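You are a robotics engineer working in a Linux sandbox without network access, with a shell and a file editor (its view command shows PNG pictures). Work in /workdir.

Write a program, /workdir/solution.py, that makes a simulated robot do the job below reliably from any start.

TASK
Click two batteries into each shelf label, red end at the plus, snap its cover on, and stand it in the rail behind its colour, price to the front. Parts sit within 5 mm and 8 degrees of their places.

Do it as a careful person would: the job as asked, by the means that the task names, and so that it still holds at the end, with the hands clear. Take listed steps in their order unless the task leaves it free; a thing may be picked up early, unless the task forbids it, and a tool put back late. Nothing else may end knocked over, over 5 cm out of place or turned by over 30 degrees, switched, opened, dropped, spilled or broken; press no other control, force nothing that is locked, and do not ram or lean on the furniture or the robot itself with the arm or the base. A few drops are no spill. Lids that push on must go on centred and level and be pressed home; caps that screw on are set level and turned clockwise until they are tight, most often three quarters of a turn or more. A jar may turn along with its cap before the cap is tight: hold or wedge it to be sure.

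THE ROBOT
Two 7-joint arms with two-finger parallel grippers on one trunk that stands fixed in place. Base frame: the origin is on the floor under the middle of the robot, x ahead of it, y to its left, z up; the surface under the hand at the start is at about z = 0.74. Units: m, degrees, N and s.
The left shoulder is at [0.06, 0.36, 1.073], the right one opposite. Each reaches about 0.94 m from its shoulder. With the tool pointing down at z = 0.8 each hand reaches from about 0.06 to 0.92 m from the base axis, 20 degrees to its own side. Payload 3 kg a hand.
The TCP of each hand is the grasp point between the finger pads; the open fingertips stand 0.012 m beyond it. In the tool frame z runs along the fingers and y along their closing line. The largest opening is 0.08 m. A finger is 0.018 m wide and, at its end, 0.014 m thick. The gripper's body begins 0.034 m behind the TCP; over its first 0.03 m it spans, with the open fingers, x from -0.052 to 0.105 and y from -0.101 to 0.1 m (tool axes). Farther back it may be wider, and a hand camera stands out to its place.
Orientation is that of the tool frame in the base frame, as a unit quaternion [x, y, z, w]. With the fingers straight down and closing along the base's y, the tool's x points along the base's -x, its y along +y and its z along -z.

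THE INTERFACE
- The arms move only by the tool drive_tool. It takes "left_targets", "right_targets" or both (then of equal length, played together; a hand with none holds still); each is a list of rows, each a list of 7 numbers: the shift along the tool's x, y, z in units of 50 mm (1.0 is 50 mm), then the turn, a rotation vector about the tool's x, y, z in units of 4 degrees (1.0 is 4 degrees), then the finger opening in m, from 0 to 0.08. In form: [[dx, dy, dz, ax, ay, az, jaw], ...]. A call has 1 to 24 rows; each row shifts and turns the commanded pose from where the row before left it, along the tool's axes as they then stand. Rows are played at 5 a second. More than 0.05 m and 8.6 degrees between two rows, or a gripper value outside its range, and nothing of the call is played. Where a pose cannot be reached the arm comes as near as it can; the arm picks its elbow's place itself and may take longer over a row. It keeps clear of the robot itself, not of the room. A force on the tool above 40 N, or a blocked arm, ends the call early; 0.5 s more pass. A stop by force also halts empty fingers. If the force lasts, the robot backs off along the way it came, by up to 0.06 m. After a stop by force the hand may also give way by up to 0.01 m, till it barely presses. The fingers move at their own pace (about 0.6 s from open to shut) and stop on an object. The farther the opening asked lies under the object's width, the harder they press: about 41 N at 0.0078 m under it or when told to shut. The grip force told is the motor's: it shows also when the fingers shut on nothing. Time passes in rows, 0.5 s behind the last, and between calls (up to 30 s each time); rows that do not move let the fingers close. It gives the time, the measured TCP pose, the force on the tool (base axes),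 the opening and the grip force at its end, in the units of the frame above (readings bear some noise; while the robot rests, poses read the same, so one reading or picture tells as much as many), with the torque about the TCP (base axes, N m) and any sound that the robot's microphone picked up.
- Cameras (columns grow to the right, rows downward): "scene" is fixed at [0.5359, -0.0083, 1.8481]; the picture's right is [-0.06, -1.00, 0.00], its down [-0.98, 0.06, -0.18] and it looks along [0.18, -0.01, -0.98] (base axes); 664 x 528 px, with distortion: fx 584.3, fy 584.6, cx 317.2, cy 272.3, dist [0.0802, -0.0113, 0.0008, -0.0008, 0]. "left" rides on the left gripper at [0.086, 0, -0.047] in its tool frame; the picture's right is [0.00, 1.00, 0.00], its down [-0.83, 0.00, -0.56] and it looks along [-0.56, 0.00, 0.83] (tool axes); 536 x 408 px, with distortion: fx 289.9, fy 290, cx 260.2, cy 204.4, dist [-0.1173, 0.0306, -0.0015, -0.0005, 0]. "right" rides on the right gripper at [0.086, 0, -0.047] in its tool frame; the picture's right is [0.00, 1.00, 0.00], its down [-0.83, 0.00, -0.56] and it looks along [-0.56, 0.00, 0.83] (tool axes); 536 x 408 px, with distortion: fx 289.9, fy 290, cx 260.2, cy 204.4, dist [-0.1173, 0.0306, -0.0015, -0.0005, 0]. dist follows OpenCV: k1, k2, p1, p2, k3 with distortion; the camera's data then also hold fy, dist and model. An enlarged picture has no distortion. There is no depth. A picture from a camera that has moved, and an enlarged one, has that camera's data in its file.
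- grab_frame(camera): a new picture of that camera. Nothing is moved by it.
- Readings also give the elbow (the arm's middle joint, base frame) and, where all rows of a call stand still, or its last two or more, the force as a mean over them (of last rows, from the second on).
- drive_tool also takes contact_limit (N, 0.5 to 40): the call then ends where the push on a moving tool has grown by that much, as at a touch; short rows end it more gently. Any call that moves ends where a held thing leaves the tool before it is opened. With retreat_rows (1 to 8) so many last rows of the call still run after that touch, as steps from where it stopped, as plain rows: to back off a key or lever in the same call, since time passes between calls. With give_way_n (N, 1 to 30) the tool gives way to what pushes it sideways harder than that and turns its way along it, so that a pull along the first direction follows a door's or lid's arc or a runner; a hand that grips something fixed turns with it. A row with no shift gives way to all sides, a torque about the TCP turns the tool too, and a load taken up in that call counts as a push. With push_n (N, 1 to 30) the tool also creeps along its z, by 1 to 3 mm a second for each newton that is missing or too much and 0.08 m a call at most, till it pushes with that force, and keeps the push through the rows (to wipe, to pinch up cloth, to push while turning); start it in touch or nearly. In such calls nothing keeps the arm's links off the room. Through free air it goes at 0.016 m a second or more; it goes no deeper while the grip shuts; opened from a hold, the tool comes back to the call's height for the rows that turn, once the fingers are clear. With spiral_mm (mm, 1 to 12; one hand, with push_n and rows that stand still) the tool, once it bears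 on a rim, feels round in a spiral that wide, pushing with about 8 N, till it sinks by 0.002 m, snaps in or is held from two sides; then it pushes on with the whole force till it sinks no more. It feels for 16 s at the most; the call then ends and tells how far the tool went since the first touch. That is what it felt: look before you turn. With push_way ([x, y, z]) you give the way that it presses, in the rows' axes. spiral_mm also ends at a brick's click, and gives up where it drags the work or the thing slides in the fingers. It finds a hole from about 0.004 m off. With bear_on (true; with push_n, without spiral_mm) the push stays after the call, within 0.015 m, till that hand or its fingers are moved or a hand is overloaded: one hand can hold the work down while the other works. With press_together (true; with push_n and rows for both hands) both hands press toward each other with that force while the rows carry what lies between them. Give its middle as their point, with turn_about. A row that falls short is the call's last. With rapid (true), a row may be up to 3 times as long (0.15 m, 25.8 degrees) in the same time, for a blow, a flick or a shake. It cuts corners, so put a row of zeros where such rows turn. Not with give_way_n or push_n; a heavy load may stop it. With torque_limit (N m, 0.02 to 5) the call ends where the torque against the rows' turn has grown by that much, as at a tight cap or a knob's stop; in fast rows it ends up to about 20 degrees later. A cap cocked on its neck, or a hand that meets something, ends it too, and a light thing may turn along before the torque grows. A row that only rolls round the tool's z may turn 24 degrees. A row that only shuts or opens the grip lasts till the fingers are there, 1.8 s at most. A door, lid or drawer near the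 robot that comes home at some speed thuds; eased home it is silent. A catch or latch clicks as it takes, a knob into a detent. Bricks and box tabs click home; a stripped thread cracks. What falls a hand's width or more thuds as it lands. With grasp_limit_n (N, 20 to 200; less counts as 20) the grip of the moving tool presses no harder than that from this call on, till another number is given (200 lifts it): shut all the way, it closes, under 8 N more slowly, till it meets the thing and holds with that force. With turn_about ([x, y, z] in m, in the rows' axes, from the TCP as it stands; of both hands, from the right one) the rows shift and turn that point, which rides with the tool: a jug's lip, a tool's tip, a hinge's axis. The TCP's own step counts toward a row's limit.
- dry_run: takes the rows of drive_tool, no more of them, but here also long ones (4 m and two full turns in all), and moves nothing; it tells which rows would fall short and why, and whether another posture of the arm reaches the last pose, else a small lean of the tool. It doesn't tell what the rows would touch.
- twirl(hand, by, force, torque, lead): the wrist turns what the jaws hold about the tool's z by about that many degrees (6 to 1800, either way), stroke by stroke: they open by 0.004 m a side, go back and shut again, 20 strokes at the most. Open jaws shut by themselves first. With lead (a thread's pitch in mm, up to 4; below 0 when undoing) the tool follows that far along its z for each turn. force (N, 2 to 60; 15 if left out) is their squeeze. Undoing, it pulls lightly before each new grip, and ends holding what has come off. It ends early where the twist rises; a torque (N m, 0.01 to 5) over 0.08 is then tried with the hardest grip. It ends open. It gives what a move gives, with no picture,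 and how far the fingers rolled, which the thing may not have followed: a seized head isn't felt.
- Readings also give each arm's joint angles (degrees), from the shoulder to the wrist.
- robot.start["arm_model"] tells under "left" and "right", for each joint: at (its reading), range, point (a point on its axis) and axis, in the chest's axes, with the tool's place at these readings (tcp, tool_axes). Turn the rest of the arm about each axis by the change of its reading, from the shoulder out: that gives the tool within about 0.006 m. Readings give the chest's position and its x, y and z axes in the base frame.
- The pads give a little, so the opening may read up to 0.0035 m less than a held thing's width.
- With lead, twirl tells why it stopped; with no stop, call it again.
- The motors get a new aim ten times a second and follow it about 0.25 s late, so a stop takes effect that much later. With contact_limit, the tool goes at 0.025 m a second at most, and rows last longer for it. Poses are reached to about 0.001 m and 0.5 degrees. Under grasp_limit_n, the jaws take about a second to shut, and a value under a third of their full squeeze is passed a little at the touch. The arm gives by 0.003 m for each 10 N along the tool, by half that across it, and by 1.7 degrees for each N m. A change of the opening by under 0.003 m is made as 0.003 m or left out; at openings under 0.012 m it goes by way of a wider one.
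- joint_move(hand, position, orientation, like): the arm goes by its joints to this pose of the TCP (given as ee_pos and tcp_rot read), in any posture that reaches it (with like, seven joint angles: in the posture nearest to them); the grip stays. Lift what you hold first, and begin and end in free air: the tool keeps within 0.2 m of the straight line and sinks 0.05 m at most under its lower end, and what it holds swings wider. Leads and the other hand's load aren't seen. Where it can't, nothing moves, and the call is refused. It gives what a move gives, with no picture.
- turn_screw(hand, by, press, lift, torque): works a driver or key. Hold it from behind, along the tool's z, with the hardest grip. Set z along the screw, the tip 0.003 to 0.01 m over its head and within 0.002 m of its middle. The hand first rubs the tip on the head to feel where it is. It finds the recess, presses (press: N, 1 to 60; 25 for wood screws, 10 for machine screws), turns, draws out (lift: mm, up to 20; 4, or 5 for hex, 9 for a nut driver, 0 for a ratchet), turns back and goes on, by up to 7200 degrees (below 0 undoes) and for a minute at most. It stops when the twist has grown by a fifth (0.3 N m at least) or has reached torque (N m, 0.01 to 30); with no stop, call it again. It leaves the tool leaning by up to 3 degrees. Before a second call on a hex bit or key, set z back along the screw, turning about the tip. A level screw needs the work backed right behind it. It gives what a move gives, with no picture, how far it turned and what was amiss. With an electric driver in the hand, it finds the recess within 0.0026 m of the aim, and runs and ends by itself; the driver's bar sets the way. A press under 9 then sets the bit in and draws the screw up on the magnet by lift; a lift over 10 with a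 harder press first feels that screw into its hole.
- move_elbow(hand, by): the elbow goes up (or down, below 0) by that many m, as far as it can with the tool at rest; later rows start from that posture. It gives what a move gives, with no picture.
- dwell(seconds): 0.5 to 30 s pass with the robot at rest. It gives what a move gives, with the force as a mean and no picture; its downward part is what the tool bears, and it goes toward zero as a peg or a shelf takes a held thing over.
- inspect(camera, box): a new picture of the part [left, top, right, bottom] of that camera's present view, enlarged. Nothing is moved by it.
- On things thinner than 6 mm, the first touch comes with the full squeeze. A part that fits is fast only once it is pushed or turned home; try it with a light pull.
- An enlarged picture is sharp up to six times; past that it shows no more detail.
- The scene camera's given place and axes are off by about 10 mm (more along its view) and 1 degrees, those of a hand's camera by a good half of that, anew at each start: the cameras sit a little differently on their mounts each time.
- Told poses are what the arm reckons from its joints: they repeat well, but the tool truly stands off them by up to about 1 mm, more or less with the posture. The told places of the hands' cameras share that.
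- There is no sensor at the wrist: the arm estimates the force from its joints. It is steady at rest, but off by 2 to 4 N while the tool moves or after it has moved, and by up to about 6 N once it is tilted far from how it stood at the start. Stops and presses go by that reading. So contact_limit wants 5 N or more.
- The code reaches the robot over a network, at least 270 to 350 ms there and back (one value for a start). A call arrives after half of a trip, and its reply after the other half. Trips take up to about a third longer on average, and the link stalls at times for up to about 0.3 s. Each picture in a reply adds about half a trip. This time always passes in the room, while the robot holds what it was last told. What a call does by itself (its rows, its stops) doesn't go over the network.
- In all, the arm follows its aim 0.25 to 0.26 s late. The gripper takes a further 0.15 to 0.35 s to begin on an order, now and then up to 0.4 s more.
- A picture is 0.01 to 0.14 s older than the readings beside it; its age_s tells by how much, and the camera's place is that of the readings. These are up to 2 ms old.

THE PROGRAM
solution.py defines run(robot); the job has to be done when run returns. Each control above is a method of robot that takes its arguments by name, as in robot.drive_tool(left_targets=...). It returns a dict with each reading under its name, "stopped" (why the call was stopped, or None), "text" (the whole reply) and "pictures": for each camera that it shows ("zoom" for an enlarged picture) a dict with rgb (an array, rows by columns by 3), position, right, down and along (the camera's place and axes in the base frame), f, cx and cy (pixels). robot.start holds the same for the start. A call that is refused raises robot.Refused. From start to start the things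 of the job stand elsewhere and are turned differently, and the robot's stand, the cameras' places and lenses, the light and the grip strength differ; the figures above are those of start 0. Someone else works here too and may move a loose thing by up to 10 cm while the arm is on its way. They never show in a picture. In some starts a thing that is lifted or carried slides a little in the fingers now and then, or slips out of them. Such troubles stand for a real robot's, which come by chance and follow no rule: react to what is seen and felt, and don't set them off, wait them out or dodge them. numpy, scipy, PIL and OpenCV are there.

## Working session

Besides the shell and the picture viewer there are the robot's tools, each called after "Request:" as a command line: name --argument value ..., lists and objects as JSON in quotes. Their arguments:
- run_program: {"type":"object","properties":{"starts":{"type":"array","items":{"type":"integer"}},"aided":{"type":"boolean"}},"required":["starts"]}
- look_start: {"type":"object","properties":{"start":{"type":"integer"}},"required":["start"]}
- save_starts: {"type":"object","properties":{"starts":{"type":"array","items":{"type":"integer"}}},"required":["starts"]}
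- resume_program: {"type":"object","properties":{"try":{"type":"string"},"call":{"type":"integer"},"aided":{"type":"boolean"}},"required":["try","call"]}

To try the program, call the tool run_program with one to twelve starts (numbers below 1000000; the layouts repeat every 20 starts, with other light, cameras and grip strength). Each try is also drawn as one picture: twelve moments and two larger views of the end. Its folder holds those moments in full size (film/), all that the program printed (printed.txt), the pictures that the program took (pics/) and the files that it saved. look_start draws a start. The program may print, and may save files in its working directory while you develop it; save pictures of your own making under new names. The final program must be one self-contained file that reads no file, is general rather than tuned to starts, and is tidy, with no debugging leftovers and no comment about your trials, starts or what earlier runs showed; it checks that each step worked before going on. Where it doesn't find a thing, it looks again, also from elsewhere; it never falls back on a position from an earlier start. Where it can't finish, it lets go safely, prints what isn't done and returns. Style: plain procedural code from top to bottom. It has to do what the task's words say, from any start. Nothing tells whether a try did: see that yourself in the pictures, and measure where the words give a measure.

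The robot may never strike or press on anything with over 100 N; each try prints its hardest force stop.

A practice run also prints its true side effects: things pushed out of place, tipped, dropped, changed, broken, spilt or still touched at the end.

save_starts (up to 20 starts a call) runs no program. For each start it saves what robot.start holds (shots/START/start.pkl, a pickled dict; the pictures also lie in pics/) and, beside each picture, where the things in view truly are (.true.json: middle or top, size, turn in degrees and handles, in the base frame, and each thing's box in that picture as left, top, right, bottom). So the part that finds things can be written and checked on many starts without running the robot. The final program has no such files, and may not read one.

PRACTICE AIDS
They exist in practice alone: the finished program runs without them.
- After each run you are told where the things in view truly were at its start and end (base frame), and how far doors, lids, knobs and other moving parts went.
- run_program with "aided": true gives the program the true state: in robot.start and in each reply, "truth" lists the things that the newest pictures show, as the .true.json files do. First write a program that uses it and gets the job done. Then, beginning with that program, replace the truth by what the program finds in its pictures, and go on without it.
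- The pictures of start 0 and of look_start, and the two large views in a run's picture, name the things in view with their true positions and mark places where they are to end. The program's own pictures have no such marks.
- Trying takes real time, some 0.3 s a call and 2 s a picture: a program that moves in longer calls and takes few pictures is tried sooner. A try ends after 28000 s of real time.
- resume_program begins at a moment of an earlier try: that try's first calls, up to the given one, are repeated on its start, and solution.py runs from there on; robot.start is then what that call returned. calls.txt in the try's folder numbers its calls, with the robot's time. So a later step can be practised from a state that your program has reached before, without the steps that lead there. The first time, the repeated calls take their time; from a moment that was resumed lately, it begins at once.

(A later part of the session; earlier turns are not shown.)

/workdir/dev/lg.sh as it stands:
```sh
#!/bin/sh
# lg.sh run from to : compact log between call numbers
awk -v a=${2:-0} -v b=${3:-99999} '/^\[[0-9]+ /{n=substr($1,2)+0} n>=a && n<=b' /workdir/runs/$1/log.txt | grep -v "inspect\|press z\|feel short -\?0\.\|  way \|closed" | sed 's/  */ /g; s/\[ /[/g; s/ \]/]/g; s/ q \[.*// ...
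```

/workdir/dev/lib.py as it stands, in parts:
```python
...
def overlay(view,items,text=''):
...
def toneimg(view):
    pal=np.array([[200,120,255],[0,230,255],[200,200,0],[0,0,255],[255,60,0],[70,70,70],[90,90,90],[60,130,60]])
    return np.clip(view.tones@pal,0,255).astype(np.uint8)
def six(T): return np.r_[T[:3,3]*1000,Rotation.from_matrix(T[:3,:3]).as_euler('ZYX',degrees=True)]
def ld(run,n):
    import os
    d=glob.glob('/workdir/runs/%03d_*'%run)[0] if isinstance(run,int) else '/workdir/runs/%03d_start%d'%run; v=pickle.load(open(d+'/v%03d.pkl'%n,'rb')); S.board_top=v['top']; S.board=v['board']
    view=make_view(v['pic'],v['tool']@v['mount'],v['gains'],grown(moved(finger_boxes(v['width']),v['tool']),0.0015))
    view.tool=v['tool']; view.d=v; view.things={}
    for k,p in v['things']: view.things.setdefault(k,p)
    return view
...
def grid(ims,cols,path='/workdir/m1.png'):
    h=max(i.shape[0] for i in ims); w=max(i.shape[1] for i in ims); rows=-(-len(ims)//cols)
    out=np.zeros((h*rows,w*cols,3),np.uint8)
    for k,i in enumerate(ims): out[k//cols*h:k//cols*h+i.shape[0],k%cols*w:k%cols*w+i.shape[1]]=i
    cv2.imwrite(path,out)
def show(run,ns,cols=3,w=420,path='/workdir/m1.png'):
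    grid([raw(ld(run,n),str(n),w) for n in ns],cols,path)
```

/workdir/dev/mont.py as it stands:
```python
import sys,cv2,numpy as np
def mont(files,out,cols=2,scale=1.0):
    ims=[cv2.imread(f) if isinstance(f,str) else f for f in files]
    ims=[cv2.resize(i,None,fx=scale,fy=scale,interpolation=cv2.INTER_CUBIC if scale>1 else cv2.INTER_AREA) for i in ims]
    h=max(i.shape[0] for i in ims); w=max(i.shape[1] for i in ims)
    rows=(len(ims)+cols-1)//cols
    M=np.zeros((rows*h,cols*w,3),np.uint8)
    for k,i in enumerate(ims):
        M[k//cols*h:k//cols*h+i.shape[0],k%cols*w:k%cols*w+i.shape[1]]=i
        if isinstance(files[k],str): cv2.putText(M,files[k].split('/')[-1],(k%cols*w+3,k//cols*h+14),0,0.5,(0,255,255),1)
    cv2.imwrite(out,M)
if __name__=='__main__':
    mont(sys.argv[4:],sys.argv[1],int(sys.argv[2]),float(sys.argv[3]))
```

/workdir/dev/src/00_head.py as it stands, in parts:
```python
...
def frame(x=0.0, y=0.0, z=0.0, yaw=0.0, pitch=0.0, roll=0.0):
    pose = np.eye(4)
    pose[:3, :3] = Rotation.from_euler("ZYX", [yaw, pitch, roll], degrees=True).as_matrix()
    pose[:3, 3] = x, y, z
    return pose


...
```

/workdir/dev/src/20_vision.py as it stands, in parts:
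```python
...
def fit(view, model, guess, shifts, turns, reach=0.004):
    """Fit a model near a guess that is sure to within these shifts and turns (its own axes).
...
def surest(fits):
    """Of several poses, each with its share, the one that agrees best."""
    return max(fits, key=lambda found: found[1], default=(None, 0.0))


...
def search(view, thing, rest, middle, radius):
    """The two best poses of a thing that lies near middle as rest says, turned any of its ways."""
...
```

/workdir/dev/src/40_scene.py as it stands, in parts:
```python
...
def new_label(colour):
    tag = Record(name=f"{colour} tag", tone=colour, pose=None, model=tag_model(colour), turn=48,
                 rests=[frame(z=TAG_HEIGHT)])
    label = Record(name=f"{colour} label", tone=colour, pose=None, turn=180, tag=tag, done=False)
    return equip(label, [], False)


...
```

Request:
run_program --starts '[20,21,22,23,24,26,27,29]' --aided true

```text
start 20: the program ran to its end; ended at 836 s after 436 calls; force stops 0; side effects: none; picture: runs/021_start20/film.png
truly, at the start (base frame, m): shelf label middle [0.699, -0.201, 0.755], turned 154.0 degrees; shelf label middle [0.7, 0.026, 0.755], turned 81.0 degrees; shelf label middle [0.686, -0.1, 0.755], turned 90.0 degrees; battery middle [0.813, 0.26, 0.761], turned -90.0 degrees; battery middle [0.813, 0.16, 0.761], turned 90.0 degrees; battery cover middle [0.826, -0.377, 0.755], turned 46.0 degrees; battery middle [0.733, 0.26, 0.761], turned 90.0 degrees; battery middle [0.733, 0.16, 0.761], turned -90.0 degrees; battery cover middle [0.733, -0.46, 0.755], turned -90.0 degrees; battery middle [0.653, 0.26, 0.761], turned -90.0 degrees; battery middle [0.653, 0.16, 0.761], turned 90.0 degrees; battery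 cover middle [0.643, -0.36, 0.755], turned -90.0 degrees; green kit board middle [0.733, -0.1, 0.749], turned -90.0 degrees; label rail middle [0.828, -0.1, 0.761], turned -90.0 degrees
truly, at the end (base frame, m): shelf label middle [0.833, -0.004, 0.798], turned 90.0 degrees; shelf label middle [0.833, -0.1, 0.798], turned 90.0 degrees; shelf label middle [0.833, -0.196, 0.798], turned 90.0 degrees; battery middle [0.84, -0.004, 0.816], turned 90.0 degrees; battery middle [0.839, -0.004, 0.795], turned 90.0 degrees; battery cover middle [0.841, -0.004, 0.806], turned 90.0 degrees; battery cover middle [0.841, -0.195, 0.806], turned -90.0 degrees; battery cover middle [0.841, -0.1, 0.806], turned -90.0 degrees
Looking again: a label is not in sight.
Looking again: a label is not in sight.
Looking again: a label is not in sight.
calls 436 looks 79 time 835.3 cpu 83

start 21: the program ran to its end; ended at 1003 s after 511 calls; force stops 0; side effects: none; picture: runs/021_start21/film.png
truly, at the start (base frame, m): shelf label middle [0.586, -0.26, 0.755], turned 90.0 degrees; shelf label middle [0.586, -0.04, 0.755], turned 90.0 degrees; shelf label middle [0.586, -0.15, 0.755], turned 90.0 degrees; battery middle [0.713, 0.21, 0.761], turned -90.0 degrees; battery middle [0.713, 0.11, 0.761], turned 90.0 degrees; battery cover middle [0.723, -0.41, 0.755], turned -90.0 degrees; battery middle [0.633, 0.21, 0.761], turned 90.0 degrees; battery middle [0.633, 0.11, 0.761], turned -90.0 degrees; battery cover middle [0.635, -0.545, 0.755], turned 105.0 degrees; battery middle [0.553, 0.21, 0.761], turned -90.0 degrees; battery middle [0.553, 0.11, 0.761], turned 90.0 degrees; battery cover middle [0.543, -0.41, 0.755], turned -90.0 degrees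; green kit board middle [0.633, -0.15, 0.749], turned -90.0 degrees; label rail middle [0.728, -0.15, 0.761], turned -90.0 degrees; shelf label leaflet middle [0.955, -0.221, 0.873], turned -101.0 degrees
truly, at the end (base frame, m): shelf label middle [0.733, -0.055, 0.798], turned 90.0 degrees; shelf label middle [0.733, -0.15, 0.798], turned 90.0 degrees; shelf label middle [0.733, -0.244, 0.798], turned 90.0 degrees; battery cover middle [0.741, -0.244, 0.806], turned -90.0 degrees; battery cover middle [0.741, -0.055, 0.806], turned 90.0 degrees; battery cover middle [0.741, -0.15, 0.806], turned -90.0 degrees; green kit board middle [0.633, -0.15, 0.749], turned -90.0 degrees
Looking again: the pink label is not where it was.
Looking again: a label is not in sight.
Looking again: the battery has slipped out of the left hand.
Looking again: the battery has slipped out of the right hand.
Looking again: the pink label does not stand in the rail.
calls 511 looks 98 time 1003.1 cpu 100

start 22: the program ran to its end; ended at 808 s after 425 calls; force stops 0; side effects: none; picture: runs/021_start22/film.png
truly, at the start (base frame, m): shelf label middle [0.678, -0.164, 0.755], turned 157.0 degrees; shelf label middle [0.686, 0.06, 0.755], turned 90.0 degrees; shelf label middle [0.686, -0.05, 0.755], turned 90.0 degrees; battery middle [0.813, 0.31, 0.761], turned -90.0 degrees; battery middle [0.813, 0.21, 0.761], turned 90.0 degrees; battery cover middle [0.823, -0.31, 0.755], turned -90.0 degrees; battery middle [0.733, 0.31, 0.761], turned 90.0 degrees; battery middle [0.733, 0.21, 0.761], turned -90.0 degrees; battery cover middle [0.728, -0.355, 0.755], turned 54.0 degrees; battery middle [0.653, 0.31, 0.761], turned -90.0 degrees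; battery middle [0.653, 0.21, 0.761], turned 90.0 degrees; battery cover middle [0.643, -0.31, 0.755], turned -90.0 degrees; green kit board middle [0.733, -0.05, 0.749], turned -90.0 degrees
truly, at the end (base frame, m): shelf label middle [0.833, 0.044, 0.798], turned 90.0 degrees; shelf label middle [0.833, -0.05, 0.798], turned 90.0 degrees; shelf label middle [0.833, -0.145, 0.798], turned 90.0 degrees; battery middle [0.84, 0.044, 0.816], turned 90.0 degrees; battery middle [0.839, 0.044, 0.795], turned 90.0 degrees; battery cover middle [0.841, 0.044, 0.806], turned -90.0 degrees; battery middle [0.839, -0.145, 0.795], turned 90.0 degrees; battery middle [0.84, -0.145, 0.816], turned 90.0 degrees; battery cover middle [0.841, -0.145, 0.805], turned 90.0 degrees; battery middle [0.839, -0.05, 0.795], turned 90.0 degrees; battery middle [0.84, -0.05, 0.816], turned 90.0 degrees; battery cover middle [0.841, -0.05, 0.806], turned -90.0 degrees
Looking again: the yellow label is not where it was.
calls 425 looks 74 time 807.7 cpu 73

start 23: the program ran to its end; ended at 784 s after 405 calls; force stops 0; side effects: none; picture: runs/021_start23/film.png
truly, at the start (base frame, m): shelf label middle [0.586, -0.21, 0.755], turned 90.0 degrees; shelf label middle [0.586, 0.01, 0.755], turned 90.0 degrees; shelf label middle [0.596, -0.083, 0.755], turned 24.0 degrees; battery middle [0.713, 0.26, 0.761], turned -90.0 degrees; battery middle [0.713, 0.16, 0.761], turned 90.0 degrees; battery cover middle [0.723, -0.36, 0.755], turned -90.0 degrees; battery middle [0.633, 0.26, 0.761], turned 90.0 degrees; battery middle [0.633, 0.16, 0.761], turned -90.0 degrees; battery cover middle [0.636, -0.411, 0.755], turned 113.0 degrees; battery middle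 [0.553, 0.26, 0.761], turned -90.0 degrees; battery middle [0.553, 0.16, 0.761], turned 90.0 degrees; battery cover middle [0.543, -0.36, 0.755], turned -90.0 degrees; green kit board middle [0.633, -0.1, 0.749], turned -90.0 degrees; label rail middle [0.728, -0.1, 0.761], turned -90.0 degrees
truly, at the end (base frame, m): shelf label middle [0.733, -0.005, 0.798], turned 90.0 degrees; shelf label middle [0.733, -0.1, 0.798], turned 90.0 degrees; shelf label middle [0.733, -0.195, 0.798], turned 90.0 degrees; battery middle [0.739, -0.005, 0.795], turned 90.0 degrees; battery middle [0.74, -0.005, 0.816], turned 90.0 degrees; battery cover middle [0.741, -0.005, 0.805], turned -90.0 degrees; battery middle [0.739, -0.195, 0.795], turned 90.0 degrees; battery middle [0.74, -0.195, 0.816], turned 90.0 degrees; battery cover middle [0.741, -0.195, 0.805], turned 90.0 degrees; battery middle [0.739, -0.1, 0.795], turned 90.0 degrees; battery middle [0.74, -0.1, 0.816], turned 90.0 degrees; battery cover middle [0.741, -0.1, 0.805], turned -90.0 degrees; security tag middle [0.548, -0.79, 0.75], turned -110.0 degrees
calls 405 looks 67 time 783.8 cpu 63

start 24: the program ran to its end; ended at 741 s after 382 calls; force stops 0; side effects: none; picture: runs/021_start24/film.png
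truly, at the start (base frame, m): shelf label middle [0.536, -0.26, 0.755], turned 90.0 degrees; shelf label middle [0.538, -0.016, 0.755], turned -140.0 degrees; shelf label middle [0.537, -0.128, 0.755], turned -92.0 degrees; battery middle [0.663, 0.21, 0.761], turned -90.0 degrees; battery middle [0.663, 0.11, 0.761], turned 90.0 degrees; battery cover middle [0.666, -0.438, 0.755], turned -69.0 degrees; battery middle [0.583, 0.21, 0.761], turned 90.0 degrees; battery middle [0.583, 0.11, 0.761], turned -90.0 degrees; battery cover middle [0.575, -0.503, 0.755], turned 61.0 degrees; battery middle [0.503, 0.21, 0.761], turned -90.0 degrees; battery middle [0.503, 0.11, 0.761], turned 90.0 degrees; battery cover middle [0.493, -0.41, 0.755], turned -90.0 degrees; green kit board middle [0.583, -0.15, 0.749], turned -90.0 degrees; label rail middle [0.678, -0.15, 0.761], turned -90.0 degrees; shelf label leaflet middle [0.905, -0.195, 0.873], turned -88.0 degrees
truly, at the end (base frame, m): shelf label middle [0.683, -0.054, 0.798], turned 90.0 degrees; shelf label middle [0.683, -0.15, 0.798], turned 90.0 degrees; shelf label middle [0.683, -0.244, 0.798], turned 90.0 degrees; battery middle [0.689, -0.054, 0.795], turned 90.0 degrees; battery middle [0.69, -0.054, 0.816], turned 90.0 degrees; battery cover middle [0.691, -0.054, 0.806], turned -90.0 degrees; battery middle [0.689, -0.244, 0.795], turned 90.0 degrees; battery middle [0.69, -0.244, 0.816], turned 90.0 degrees; battery cover middle [0.691, -0.244, 0.806], turned 90.0 degrees; battery middle [0.689, -0.15, 0.795], turned 90.0 degrees; battery middle [0.69, -0.15, 0.816], turned 90.0 degrees; battery cover middle [0.691, -0.15, 0.806], turned -90.0 degrees; green kit board middle [0.583, -0.15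, 0.749], turned -90.0 degrees; label rail middle [0.678, -0.15, 0.761], turned -90.0 degrees
calls 382 looks 65 time 740.6 cpu 68

start 26: the program ran to its end; ended at 1072 s after 487 calls; force stops 0; side effects: el cell5 on the floor; picture: runs/021_start26/film.png
truly, at the start (base frame, m): shelf label middle [0.573, -0.234, 0.755], turned 67.0 degrees; shelf label middle [0.594, -0.009, 0.755], turned 65.0 degrees; shelf label middle [0.586, -0.15, 0.755], turned 90.0 degrees; battery middle [0.713, 0.21, 0.761], turned -90.0 degrees; battery middle [0.713, 0.11, 0.761], turned 90.0 degrees; battery cover middle [0.73, -0.434, 0.755], turned 8.0 degrees; battery middle [0.633, 0.21, 0.761], turned 90.0 degrees; battery middle [0.633, 0.11, 0.761], turned -90.0 degrees; battery cover middle [0.639, -0.547, 0.755], turned -61.0 degrees; battery middle [0.553, 0.21, 0.761], turned -90.0 degrees; battery middle [0.553, 0.11, 0.761], turned 90.0 degrees; battery cover middle [0.557, -0.42, 0.755], turned -114.0 degrees; label rail middle [0.728, -0.15, 0.761], turned -90.0 degrees; green kit board middle [0.633, -0.15, 0.749], turned -90.0 degrees; shelf label leaflet middle [0.965, -0.187, 0.873], turned -95.0 degrees
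truly, at the end (base frame, m): shelf label middle [0.567, -0.172, 0.755], turned -179.0 degrees; shelf label middle [0.733, -0.15, 0.798], turned 90.0 degrees; shelf label middle [0.733, -0.244, 0.798], turned 90.0 degrees; battery middle [0.567, -0.19, 0.761], turned -179.0 degrees; battery cover middle [0.741, -0.244, 0.805], turned -90.0 degrees; battery cover middle [0.639, -0.547, 0.755], turned -61.0 degrees; battery cover middle [0.741, -0.15, 0.806], turned -90.0 degrees; green kit board middle [0.633, -0.15, 0.749], turned -90.0 degrees
Looking again: the battery has slipped out of the left hand.
Looking again: the battery has slipped out of the left hand.
Looking again: the fingers met something on the way to the battery.
Looking again: the fingers met something on the way to the battery.
Looking again: a part is not in sight.
Looking again: a part is not in sight.
Looking again: a part is not in sight.
Looking again: a part is not in sight.
Looking again: a part is not in sight.
Looking again: a part is not in sight.
Looking again: a part is not in sight.
Looking again: a part is not in sight.
Looking again: a part is not in sight.
Looking again: a part is not in sight.
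Looking again: a part is not in sight.
Looking again: a part is not in sight.
Not done: the pink label has 1 batteries and no cover, and does not stand in the rail.
calls 487 looks 115 time 1072.3 cpu 205

start 27: the program ran to its end; ended at 1625 s after 754 calls; force stops 0; side effects: none; picture: runs/021_start27/film.png
truly, at the start (base frame, m): shelf label middle [0.536, -0.26, 0.755], turned 90.0 degrees; shelf label middle [0.536, -0.04, 0.755], turned 90.0 degrees; shelf label middle [0.539, -0.126, 0.755], turned 84.0 degrees; battery middle [0.663, 0.21, 0.761], turned -90.0 degrees; battery middle [0.663, 0.11, 0.761], turned 90.0 degrees; battery cover middle [0.689, -0.444, 0.755], turned 21.0 degrees; battery middle [0.583, 0.21, 0.761], turned 90.0 degrees; battery middle [0.583, 0.11, 0.761], turned -90.0 degrees; battery cover middle [0.583, -0.51, 0.755], turned -90.0 degrees; battery middle [0.503, 0.21, 0.761], turned -90.0 degrees; battery middle [0.503, 0.11, 0.761], turned 90.0 degrees; battery cover middle [0.476, -0.425, 0.755], turned -166.0 degrees; label rail middle [0.678, -0.15, 0.761], turned -90.0 degrees; green kit board middle [0.583, -0.15, 0.749], turned -90.0 degrees; shelf label leaflet middle [0.93, -0.194, 0.873], turned -82.0 degrees
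truly, at the end (base frame, m): shelf label middle [0.683, -0.055, 0.798], turned 90.0 degrees; shelf label middle [0.683, -0.149, 0.798], turned 90.0 degrees; shelf label middle [0.683, -0.244, 0.798], turned 90.0 degrees; battery cover middle [0.691, -0.055, 0.806], turned -90.0 degrees; battery cover middle [0.691, -0.244, 0.806], turned -90.0 degrees; battery cover middle [0.691, -0.149, 0.805], turned 90.0 degrees; green kit board middle [0.583, -0.15, 0.749], turned -90.0 degrees; label rail middle [0.678, -0.15, 0.761], turned -90.0 degrees
Looking again: the battery did not snap in.
Looking again: the battery is not where it was.
Looking again: the yellow label is not where it was.
Looking again: the yellow label is not where it was.
Looking again: the battery is not where it was.
Looking again: the battery has slipped out of the left hand.
Looking again: the yellow label is not where it was.
Looking again: the battery is not where it was.
Looking again: the battery is not where it was.
Looking again: the battery is not where it was.
Looking again: the yellow label is not where it was.
Looking again: the battery is not where it was.
Looking again: the cover has slipped out of the right hand.
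Looking again: the pink label does not stand in the rail.
Looking again: the pink label does not stand in the rail.
Looking again: the pink label does not stand in the rail.
Not done: the pink label has 2 batteries and its cover, and does not stand in the rail.
calls 754 looks 157 time 1625.0 cpu 302

start 29: the program ran to its end; ended at 751 s after 324 calls; force stops 0; side effects: none; picture: runs/021_start29/film.png
truly, at the start (base frame, m): shelf label middle [0.636, -0.31, 0.755], turned 90.0 degrees; shelf label middle [0.643, -0.07, 0.755], turned -57.0 degrees; shelf label middle [0.659, -0.207, 0.755], turned -163.0 degrees; battery middle [0.763, 0.16, 0.761], turned -90.0 degrees; battery middle [0.763, 0.06, 0.761], turned 90.0 degrees; battery cover middle [0.761, -0.489, 0.755], turned -24.0 degrees; battery middle [0.683, 0.16, 0.761], turned 90.0 degrees; battery middle [0.683, 0.06, 0.761], turned -90.0 degrees; battery cover middle [0.682, -0.608, 0.755], turned -88.0 degrees; battery middle [0.603, 0.16, 0.761], turned -90.0 degrees; battery middle [0.603, 0.06, 0.761], turned 90.0 degrees; battery cover middle [0.609, -0.467, 0.755], turned -95.0 degrees; green kit board middle [0.683, -0.2, 0.749], turned -90.0 degrees; label rail middle [0.778, -0.2, 0.761], turned -90.0 degrees
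truly, at the end (base frame, m): shelf label middle [0.612, -0.371, 0.755], turned 89.0 degrees; shelf label middle [0.643, -0.07, 0.755], turned -57.0 degrees; shelf label middle [0.659, -0.207, 0.755], turned -163.0 degrees; battery middle [0.763, 0.16, 0.761], turned -90.0 degrees; battery middle [0.763, 0.06, 0.761], turned 90.0 degrees; battery cover middle [0.761, -0.489, 0.755], turned -24.0 degrees; battery middle [0.683, 0.16, 0.761], turned 90.0 degrees; battery middle [0.683, 0.06, 0.761], turned -90.0 degrees; battery cover middle [0.682, -0.608, 0.755], turned -88.0 degrees; battery middle [0.603, 0.16, 0.761], turned -90.0 degrees; battery middle [0.603, 0.06, 0.761], turned 90.0 degrees; battery cover middle [0.609, -0.467, 0.755], turned -95.0 degrees; green kit board middle [0.683, -0.2, 0.749], turned -90.0 degrees
Looking again: the pink label is not where it was.
Looking again: the yellow label is not where it was.
Looking again: the yellow label is not where it was.
Looking again: the yellow label is not where it was.
Looking again: the yellow label is not where it was.
Looking again: the yellow label is not where it was.
Looking again: the yellow label is not where it was.
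Looking again: the yellow label is not where it was.
Looking again: the yellow label is not where it was.
Looking again: the yellow label is not where it was.
Looking again: the yellow label is not where it was.
Looking again: the yellow label is not where it was.
Looking again: the yellow label is not where it was.
Looking again: the yellow label is not where it was.
Looking again: the yellow label is not where it was.
Looking again: the yellow label is not where it was.
Not done: the pink label has 0 batteries and no cover, and does not stand in the rail.
Not done: the yellow label has 0 batteries and no cover, and does not stand in the rail.
Not done: the teal label has 0 batteries and no cover, and does not stand in the rail.
calls 324 looks 135 time 750.9 cpu 175
```

```bash
cd /workdir; dev/lg.sh 021_start29 0 70 | cut -c1-120; cd dev; python3 - <<'E'
exec(open('lib.py').read())
show((21,29),[1,2,3,4,12,13,14,15,16,17,18,19],4,380)
E
```

```text
[0 0s] == survey 
[6 6s] look 1 left
[8 9s] look 2 left
[11 16s] look 3 right
[13 19s] look 4 right
[15 29s] look 5 right
[17 32s] look 6 right
[19 34s] look 7 right
[21 38s] look 8 right
[23 42s] look 9 right
[23 42s] !! SETBACK the pink label is not where it was [0.99, 0.52, 1.0, 0.62, 0.99, 0.56]
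[23 42s] == recover 
[24 46s] == survey 
[26 49s] look 10 left
[28 52s] look 11 left
[31 59s] look 12 right
[33 62s] look 13 right
[35 73s] look 14 right
[37 75s] look 15 right
[39 78s] look 16 right
[41 81s] look 17 right
[43 85s] look 18 right
[45 92s] look 19 right
[45 92s] calibrated right [88.7 -6.2 -45. 89.3 0.2 -34.1] level 747.5 [0.35, 0.34, 0.32, 0.99, 0.51, 1.0, 0.53, 1.0, 0.5
[48 112s] look 20 left
[50 114s] look 21 left
[52 117s] look 22 left
[54 120s] look 23 left
[54 120s] !! SETBACK the yellow label is not where it was [0.98, 0.46, 0.97, 0.41, 0.4, 0.5]
[54 120s] == recover 
[55 125s] == survey 
[57 128s] look 24 left
[59 131s] look 25 left
[62 137s] look 26 right
[64 140s] look 27 right
[67 159s] look 28 left
[69 162s] look 29 left
```

View /workdir/m1.png

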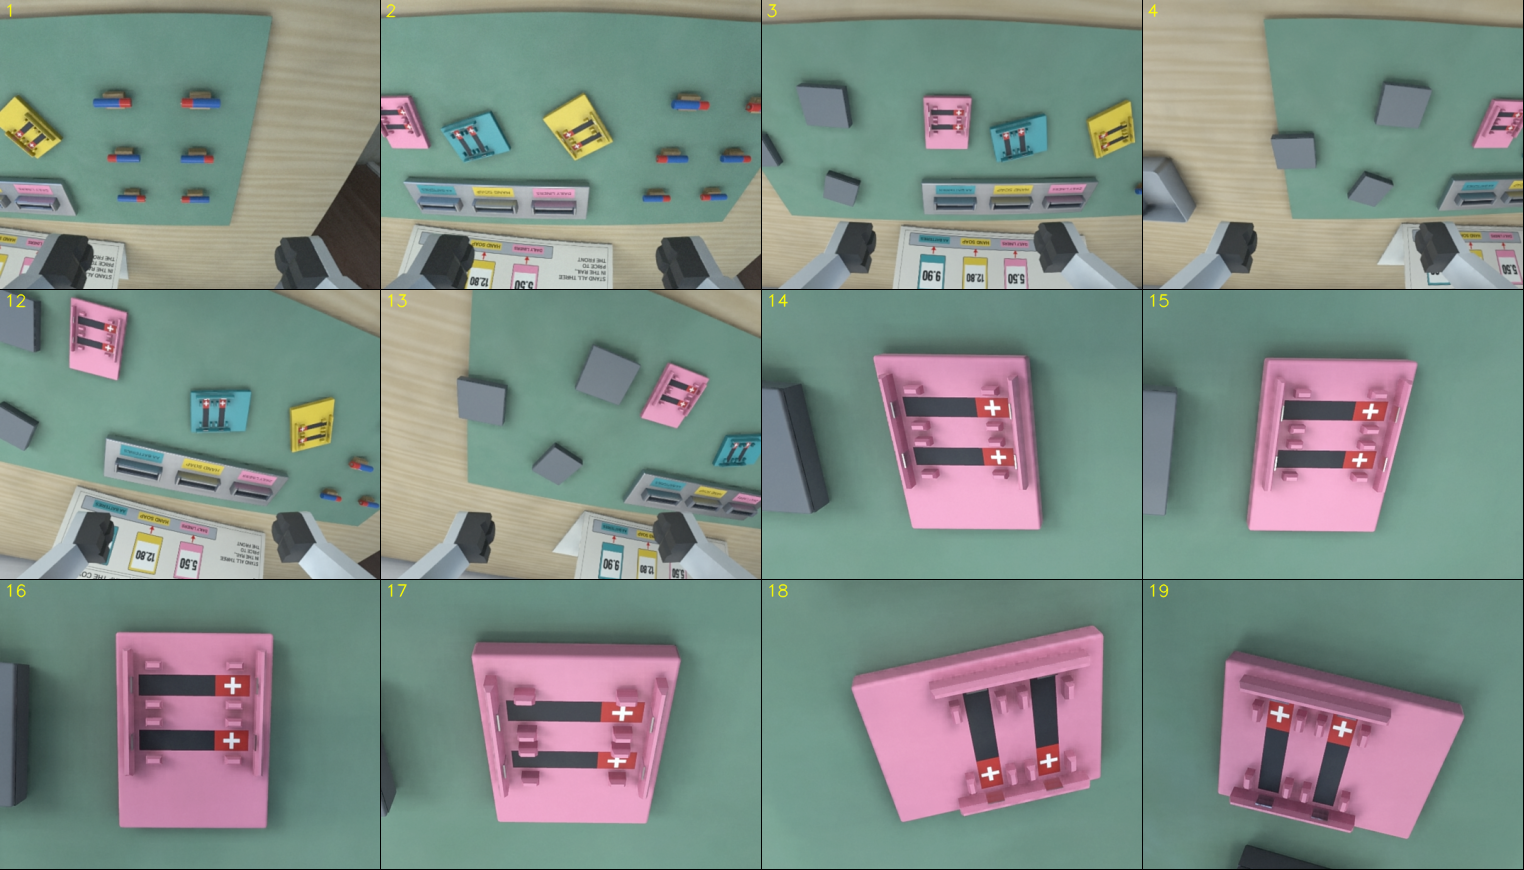

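```bash
cd /workdir/dev; cat > t22.py <<'E'
exec(open('lib.py').read())
l=new_label('yellow'); ims=[]
for n in (20,21,22,23,31):
    v=ld((21,29),n); p=v.things['yellow label']
    r=[fit(v,l.model,g,(0.01,)*3,(2,2,8)) for g in search(v,l,frame(),p[:3,3],0.03)]
    print(n,six(p),[(six(a),b) for a,b in r])
    ims+=[overlay(v,[(l.model,surest(r)[0])]),toneimg(v)]
ims=[cv2.resize(i,(380,int(380*i.shape[0]/i.shape[1]))) for i in ims]
grid(ims,4)
E
python3 t22.py
```

```text
20 [ 642.13  -70.53  747.51 -145.93   -0.      0.  ] [(array([ 638.74,  -67.37,  762.1 , -147.32,    0.29,    0.65]), np.float64(1.0)), (array([638.34, -81.43, 745.32,  33.28,  -1.38,  -1.67]), np.float64(0.42038216560509556))]
21 [ 642.13  -70.53  747.51 -145.93   -0.      0.  ] [(array([ 639.35,  -67.75,  763.17, -147.29,    0.61,    0.48]), np.float64(0.9811320754716981)), (array([648.37, -68.44, 747.42,  32.63,  -0.37,  -0.44]), np.float64(0.46496815286624205))]
22 [ 642.13  -70.53  747.51 -145.93   -0.      0.  ] [(array([ 642.37,  -70.36,  763.83, -147.36,    0.3 ,    0.44]), np.float64(0.9720670391061452)), (array([642.99, -74.49, 748.84,  32.76,  -1.39,  -1.01]), np.float64(0.4088397790055249))]
23 [ 642.13  -70.53  747.51 -145.93   -0.      0.  ] [(array([643.67, -90.09, 746.76, 123.37,  -0.49,  -0.93]), np.float64(0.40425531914893614)), (array([642.8 , -74.15, 751.95,  33.1 ,  -0.78,  -1.54]), np.float64(0.5))]
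31 [ 647.82  -69.53  756.17 -146.91    2.1     1.32] [(array([643.05, -90.39, 746.87, 123.18,  -0.37,  -0.83]), np.float64(0.4084507042253521)), (array([642.45, -74.35, 751.97,  32.94,  -0.68,  -1.66]), np.float64(0.5074626865671642))]
```

View /workdir/m1.png

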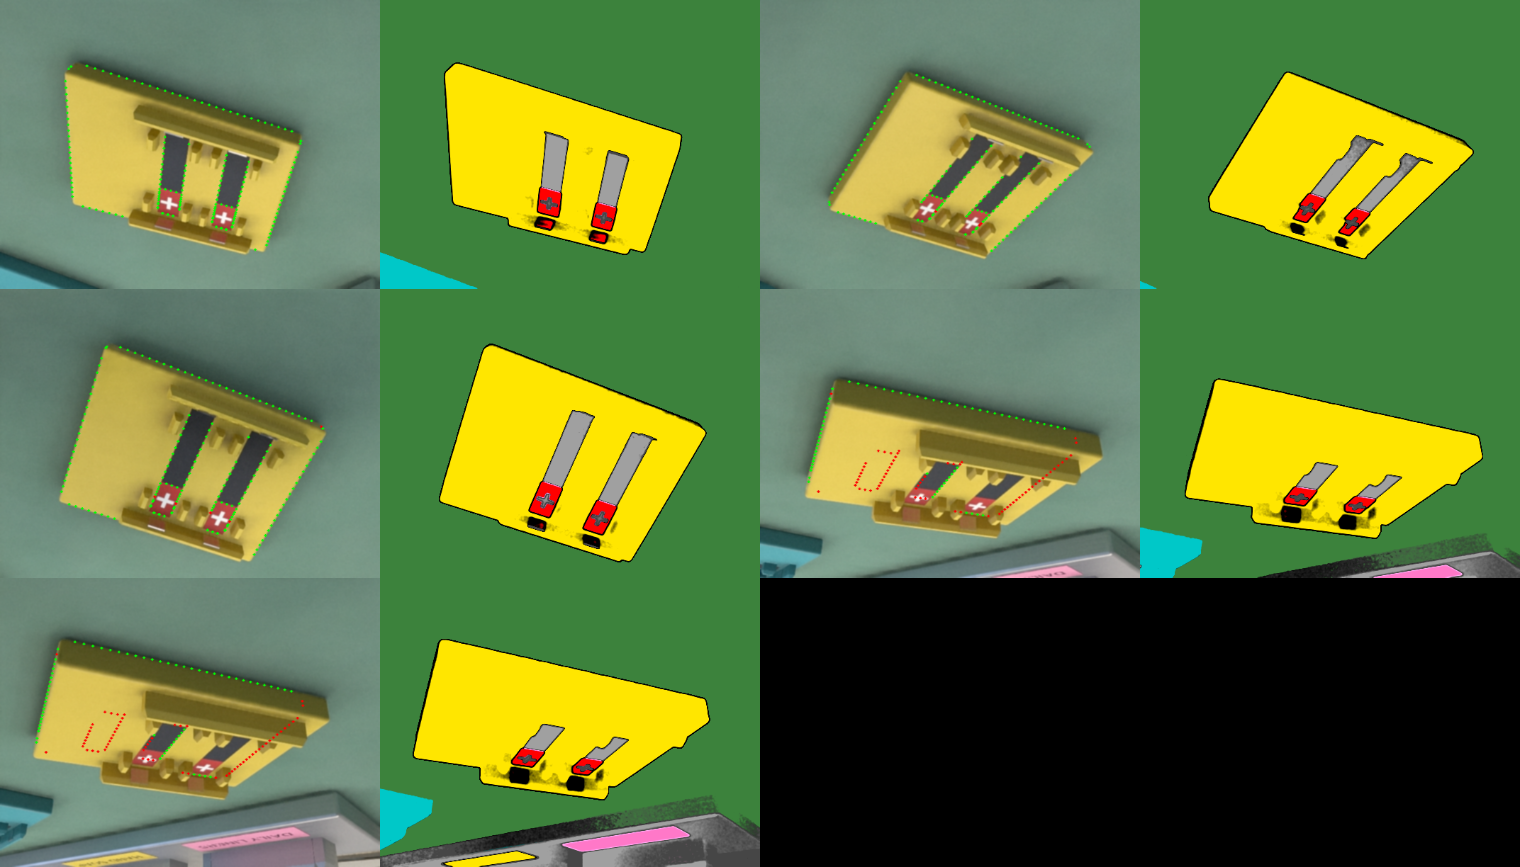

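```bash
cd /workdir; dev/lg.sh 021_start27 30 260 | grep -v "look [0-9]\|joint_move\|tag \[" | cut -c1-175 | head -120
```

```text
[38 86s] calibrated left [92. 0.6 -50.8 89.9 0.2 -34.3] level 747.5 [0.62, 0.54, 0.37, 0.98, 0.5, 0.94, 0.55, 0.97, 0.53, 0.98, 0.48, 0.92, 0.52, 0.96, 0.49]
[38 86s] scene board [[420.0, 765.0], [-585.0, 275.0]] 
 pink label [536.3 -260.5 747.6 0.3] 
 yellow label [535.4 -39.8 747.6 0.] 
 teal label [538.3 -127.4 747.6 -6.6] 
 battery [502.3 210.5 760.8 -89.5] 
 battery [582.6 209. 760.8 89.5] 
 battery [661.8 109. 760.8 89.7] 
 battery [506. 105.5 752.8 89.7] 
 battery [582.7 110.9 760.8 -91.1] 
 battery [662.8 210.9 760.8 -87.5] 
 cover [476. -426. 747.6 -76.1] 
 cover [582.5 -510.8 747.6 -0.1] 
 cover [687.6 -444.8 747.6 -68.4]
[38 86s] == lay_out yellow label
[41 116s] sight yellow label [535.8 -39.8 747.6 0.1 -0. -0.] err [-0.2 0.2 0.1] trueyaw 90.0 tilt 0 [0.99, 0.99]
[49 129s] load yellow label change [-0.4 0. 0.1 -0. 0.2 0.1] [540.9 10.7 802.6 89.6 0.2 0.1] err [-0.1 -0.3 0.1] trueyaw 180.0 tilt 0 [1.0] w 0.0581
[55 138s] == add_battery yellow label
[58 146s] sight battery [502.8 109.4 760.8 90. -0. -0.] err [-0.2 -0.6 -0.2] trueyaw 90.0 tilt 11 [0.94, 0.94]
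[66 159s] load battery change [-0.2 -0.2 0.5 -0.1 0.2 0.] [564.8 -34.5 820.9 179.7 -0.3 0.3] err [0.8 -0.5 -1.1] trueyaw 180.0 tilt 12 [0.78, 0.47, 0.78, 0.82] w 0.0092
[66 159s] sight yellow label [539.5 -14.9 747.6 89.9 -0. 0.] err [-0.5 0.1 0.1] trueyaw 180.0 tilt 0 [0.97, 0.97]
[74 172s] * drive_tool ['left_targets'] None ['heard: snap']
[77 175s] sight yellow label [539.6 -14.5 747.6 89.4 -0. -0.] err [-0.4 -0.5 0.1] trueyaw 179.0 tilt 0 [0.92, 0.92]
[77 175s] == add_battery yellow label
[79 180s] sight battery [502.8 210.7 760.8 -90.1 0. -0.] err [-0.2 0.7 -0.2] trueyaw -90.0 tilt 11 [0.97, 0.97]
[87 193s] load battery change [1.3 -0.2 1.8 -0. 13.8 0.] [517.7 -12.2 819.4 -177.9 13.6 12.1] err [4.7 -0.2 -1.6] trueyaw 179.0 tilt 23 [0.73, 0.38, 0.62, 0.83] w 0.0092
[87 193s] sight yellow label [539.7 -14.3 747.6 89.4 -0. -0.] err [-0.3 -0.3 0.1] trueyaw 179.0 tilt 0 [0.92, 0.91]
[99 212s] !! SETBACK the battery did not snap in [0.92, 0.91]
[99 212s] == recover 
[102 220s] == survey 
[111 236s] scene board [[415.0, 750.0], [-580.0, 275.0]] 
 pink label [536.2 -260.6 747.6 0.2] 
 yellow label [537.9 -14.6 747.6 89.4] 
 teal label [538.1 -127.6 747.6 -6.3] 
 battery [582.7 209. 760.8 89.9] 
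 battery [670.1 106. 752.8 88.7] 
 battery [582.5 110.4 760.8 -89.5] 
 battery [662.6 210.2 760.8 -90.6] 
 battery [536.6 -9.4 760.8 176.5] 
 cover [582.8 -510.9 747.6 0.] 
 cover [475.4 -426.3 747.6 -76.2] 
 cover [688.6 -444.2 747.6 -68.2]
[111 236s] == lay_out yellow label
[113 255s] sight yellow label [538.5 -13.2 747.6 89.9 0. 0.] err [0.5 -0.2 0.1] trueyaw 180.0 tilt 0 [0.94, 0.88]
[117 261s] feel short 1.2 off [0.4 -0.1 -1.2 -0.1 0.1 -0.1] F 0.4
[121 267s] load yellow label change [-0.2 -0.2 -0.3 -0. 0.2 -0.1] [487.8 69. 803.7 60.5 0.3 0.2] err [-0.2 0. 0.2] trueyaw 150.0 tilt 0 [0.67, 0.13, 0.67, 0.68] w 0.0584
[127 276s] == add_battery yellow label
[130 285s] !! SETBACK the battery is not where it was [0.0, 0.0]
[130 285s] == recover 
[131 289s] == survey 
[140 305s] scene board [[415.0, 745.0], [-575.0, 275.0]] 
 pink label [535.7 -260.6 747.6 0.1] 
 yellow label [474.4 46.9 747.6 59.8] 
 teal label [537.7 -125.9 747.6 -6.9] 
 battery [582.2 208.9 760.8 91.7] 
 battery [589.7 108.5 752.8 -90.] 
 battery [661.2 108.8 760.8 87.9] 
 battery [479.2 58.7 752.8 142.9] 
 battery [661.8 210. 760.8 -89.1] 
 cover [475.4 -425.5 747.6 -76.3] 
 cover [581.4 -510.4 747.6 0.2] 
 cover [687.2 -443.9 747.6 -68.3]
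[140 305s] == lay_out yellow label
[143 332s] !! SETBACK the yellow label is not where it was [0.58, 0.58, 0.57, 0.58, 0.32, 0.31]
[143 332s] == recover 
[144 337s] == survey 
[153 351s] scene board [[415.0, 750.0], [-575.0, 275.0]] 
 pink label [535.6 -261.9 747.6 -1.4] 
 yellow label [474.2 46.9 747.6 59.7] 
 teal label [538.6 -126.9 747.6 -6.6] 
 battery [582.4 209.1 760.8 90.6] 
 battery [662.3 109. 760.8 88.4] 
 battery [588.9 108.1 752.8 -90.6] 
 battery [662.5 210.4 760.8 -87.3] 
 battery [671.6 106.6 752.8 85.1] 
 cover [476.2 -425.6 747.6 -76.1] 
 cover [582. -510.8 747.6 0.2] 
 cover [688.7 -443.6 747.6 -67.9]
[153 351s] == add_battery yellow label
[156 376s] sight battery [582.8 209.8 760.8 90.1 -0. -0.] err [-0.2 -0.2 -0.2] trueyaw 90.0 tilt 11 [0.94, 0.94]
[164 388s] load battery change [0. -0.2 0.6 -0.1 0.2 0.] [497.4 36.1 821.1 149.5 0.1 12.2] err [0.4 -0.9 -0.9] trueyaw 150.0 tilt 24 [0.81] w 0.0092
[164 388s] !! SETBACK the yellow label is not where it was [0.66, 0.65, 0.66, 0.65, 0.46, 0.46]
[164 388s] == recover 
[173 405s] == survey 
[182 420s] scene board [[415.0, 750.0], [-580.0, 275.0]] 
 pink label [536.3 -260.9 747.6 0.1] 
 yellow label [474.3 47.2 747.6 60.] 
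 teal label [538.4 -127.2 747.6 -7.4] 
 battery [582.4 208.9 760.8 90.3] 
 battery [474.1 52.5 760.8 144.9] 
 battery [662.4 210.5 760.8 -90.] 
 battery [582.4 110.4 760.8 -89.8] 
 battery [662.3 109.5 760.8 89.6] 
 cover [475.5 -425.9 747.6 -76.1] 
 cover [582.9 -510.6 747.6 0.2] 
 cover [688.3 -445.1 747.6 -68.3]
[182 420s] == lay_out yellow label
[185 436s] sight yellow label [475.2 47.5 747.6 60.2 -0. -0.] err [0.2 -0.5 0.1] trueyaw 150.0 tilt 0 [0.68, 0.68, 0.68, 0.41, 0.41]
[193 447s] load yellow label change [-0.3 -0.1 -0.3 -0.1 0.5 0.] [555.3 -38.3 802.1 90.1 -0.8 0.] err [0.3 -0.4 -0.4] trueyaw 180.0 tilt 1 [0.6, 0.6, 0.6, 0.36] w 0.0584
[199 456s] == add_battery yellow label
[201 460s] !! SETBACK the battery is not where it was [0.0, 0.0]
[201 460s] == recover 
[202 464s] == survey 
[211 479s] scene board [[415.0, 745.0], [-575.0, 275.0]] 
 pink label [535.2 -260.2 747.6 0.1] 
 yellow label [551.4 -11.3 747.6 89.2] 
 teal label [537.7 -126.6 747.6 -6.9] 
 battery [590.1 211. 752.8 91.1] 
 battery [590. 109.4 752.8 -91.2] 
 battery [660.7 108. 760.8 87.4] 
 battery [662.2 210.9 760.8 -87.3] 
 battery [671.8 108.1 752.8 86.4] 
 cover [475.1 -425. 747.6 -76.1] 
 cover [581.5 -510.5 747.6 0.4] 
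 cover [686.6 -443. 747.6 -68.2]
[211 479s] == add_battery yellow label
[214 500s] sight battery [582.9 110.9 760.8 -89.8 0. -0.] err [-0.1 0.9 -0.2] trueyaw -90.0 tilt 11 [0.56, 0.95, 0.95, 0.56, 0.56]
[221 511s] * drive_tool ['left_targets'] stopped in row 7 (left hand): the held thing left the tool; the commanded pose is now the measured one ['stopped in row 7 (left h
[221 511s] !! SETBACK the battery has slipped out of the left hand [0.56, 0.56, 0.95, 0.95, 0.56, 0.56]
[221 511s] == recover 
```

```bash
cd /workdir; grep -n "look [0-9]" runs/021_start27/log.txt | awk '{print $1,$2,$4,$5}' | cut -d: -f2 | tr '\n' ' ' | cut -c1-1500; echo; dev/lg.sh 021_start27 77 100 | cut -c1-150; grep "press z" runs/021_start27/log.txt | sed -n 4,16p; cd dev; python3 - <<'E'
exec(open('lib.py').read())
show((21,27),[20,22,23,25,28,29,30],4,400)
E
```

```text
[6 7s] 1 left [8 10s] 2 left [11 16s] 3 right [13 19s] 4 right [15 30s] 5 right [17 33s] 6 right [19 36s] 7 right [21 39s] 8 right [23 43s] 9 right [25 49s] 10 right [28 67s] 11 left [30 69s] 12 left [32 72s] 13 left [34 75s] 14 left [36 80s] 15 left [38 86s] 16 left [41 116s] 17 right [49 129s] 18 right [58 146s] 19 left [66 159s] 20 left [77 175s] 21 left [79 180s] 22 left [87 193s] 23 left [104 223s] 24 left [106 226s] 25 left [109 233s] 26 right [111 236s] 27 right [113 255s] 28 right [121 267s] 29 right [130 285s] 30 left [133 292s] 31 left [135 296s] 32 left [138 302s] 33 right [140 305s] 34 right [143 332s] 35 left [146 339s] 36 left [148 342s] 37 left [151 348s] 38 right [153 351s] 39 right [156 376s] 40 left [164 388s] 41 left [175 408s] 42 left [177 410s] 43 left [180 417s] 44 right [182 420s] 45 right [185 436s] 46 left [193 447s] 47 left [201 460s] 48 left [204 467s] 49 left [206 470s] 50 left [209 476s] 51 right [211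 479s] 52 right [214 500s] 53 left [224 519s] 54 left [226 522s] 55 left [229 528s] 56 right [231 531s] 57 right [234 556s] 58 left [242 569s] 59 left [253 590s] 60 left [255 593s] 61 left [258 599s] 62 right [260 602s] 63 right [262 616s] 64 right [270 628s] 65 right [279 646s] 66 left [282 653s] 67 left [284 656s] 68 left [287 662s] 69 right [289 665s] 70 right [291 685s] 71 right [299 697s] 72 right [308 715s] 73 left [311 723s] 74 left [313 726s] 75 left [316 733s] 76 right [318 736s] 77 right [320 758s] 78 right [328 770s] 79 right [337 788s] 80 

[77 175s] look 21 left
[77 175s] sight yellow label [539.6 -14.5 747.6 89.4 -0. -0.] err [-0.4 -0.5 0.1] trueyaw 179.0 tilt 0 [0.92, 0.92]
[77 175s] == add_battery yellow label
[79 180s] look 22 left
[79 180s] sight battery [502.8 210.7 760.8 -90.1 0. -0.] err [-0.2 0.7 -0.2] trueyaw -90.0 tilt 11 [0.97, 0.97]
[87 193s] look 23 left
[87 193s] load battery change [1.3 -0.2 1.8 -0. 13.8 0.] [517.7 -12.2 819.4 -177.9 13.6 12.1] err [4.7 -0.2 -1.6] trueyaw 179.0 tilt 23 [0.73, 0.38, 0
[87 193s] sight yellow label [539.7 -14.3 747.6 89.4 -0. -0.] err [-0.3 -0.3 0.1] trueyaw 179.0 tilt 0 [0.92, 0.91]
[99 212s] !! SETBACK the battery did not snap in [0.92, 0.91]
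[99 212s] == recover 
[94 204s]      press z 787.1 F -0.8
[95 207s]      press z 782.7 F 18.4
[96 208s]      press z 782.6 F 25.1
[97 210s]      press z 782.3 F 25.6
[98 211s]      press z 782.3 F 30.4
[99 212s]      press z 788.0 F 0.1
[394 928s]      press z 786.9 F -0.3
[395 931s]      press z 778.1 F 8.2
[396 933s]      press z 793.4 F 1.0
[416 968s]      press z 786.3 F -0.1
[417 970s]      press z 783.1 F 11.2
[418 971s]      press z 782.1 F 11.9
[419 973s]      press z 795.7 F -1.7
```

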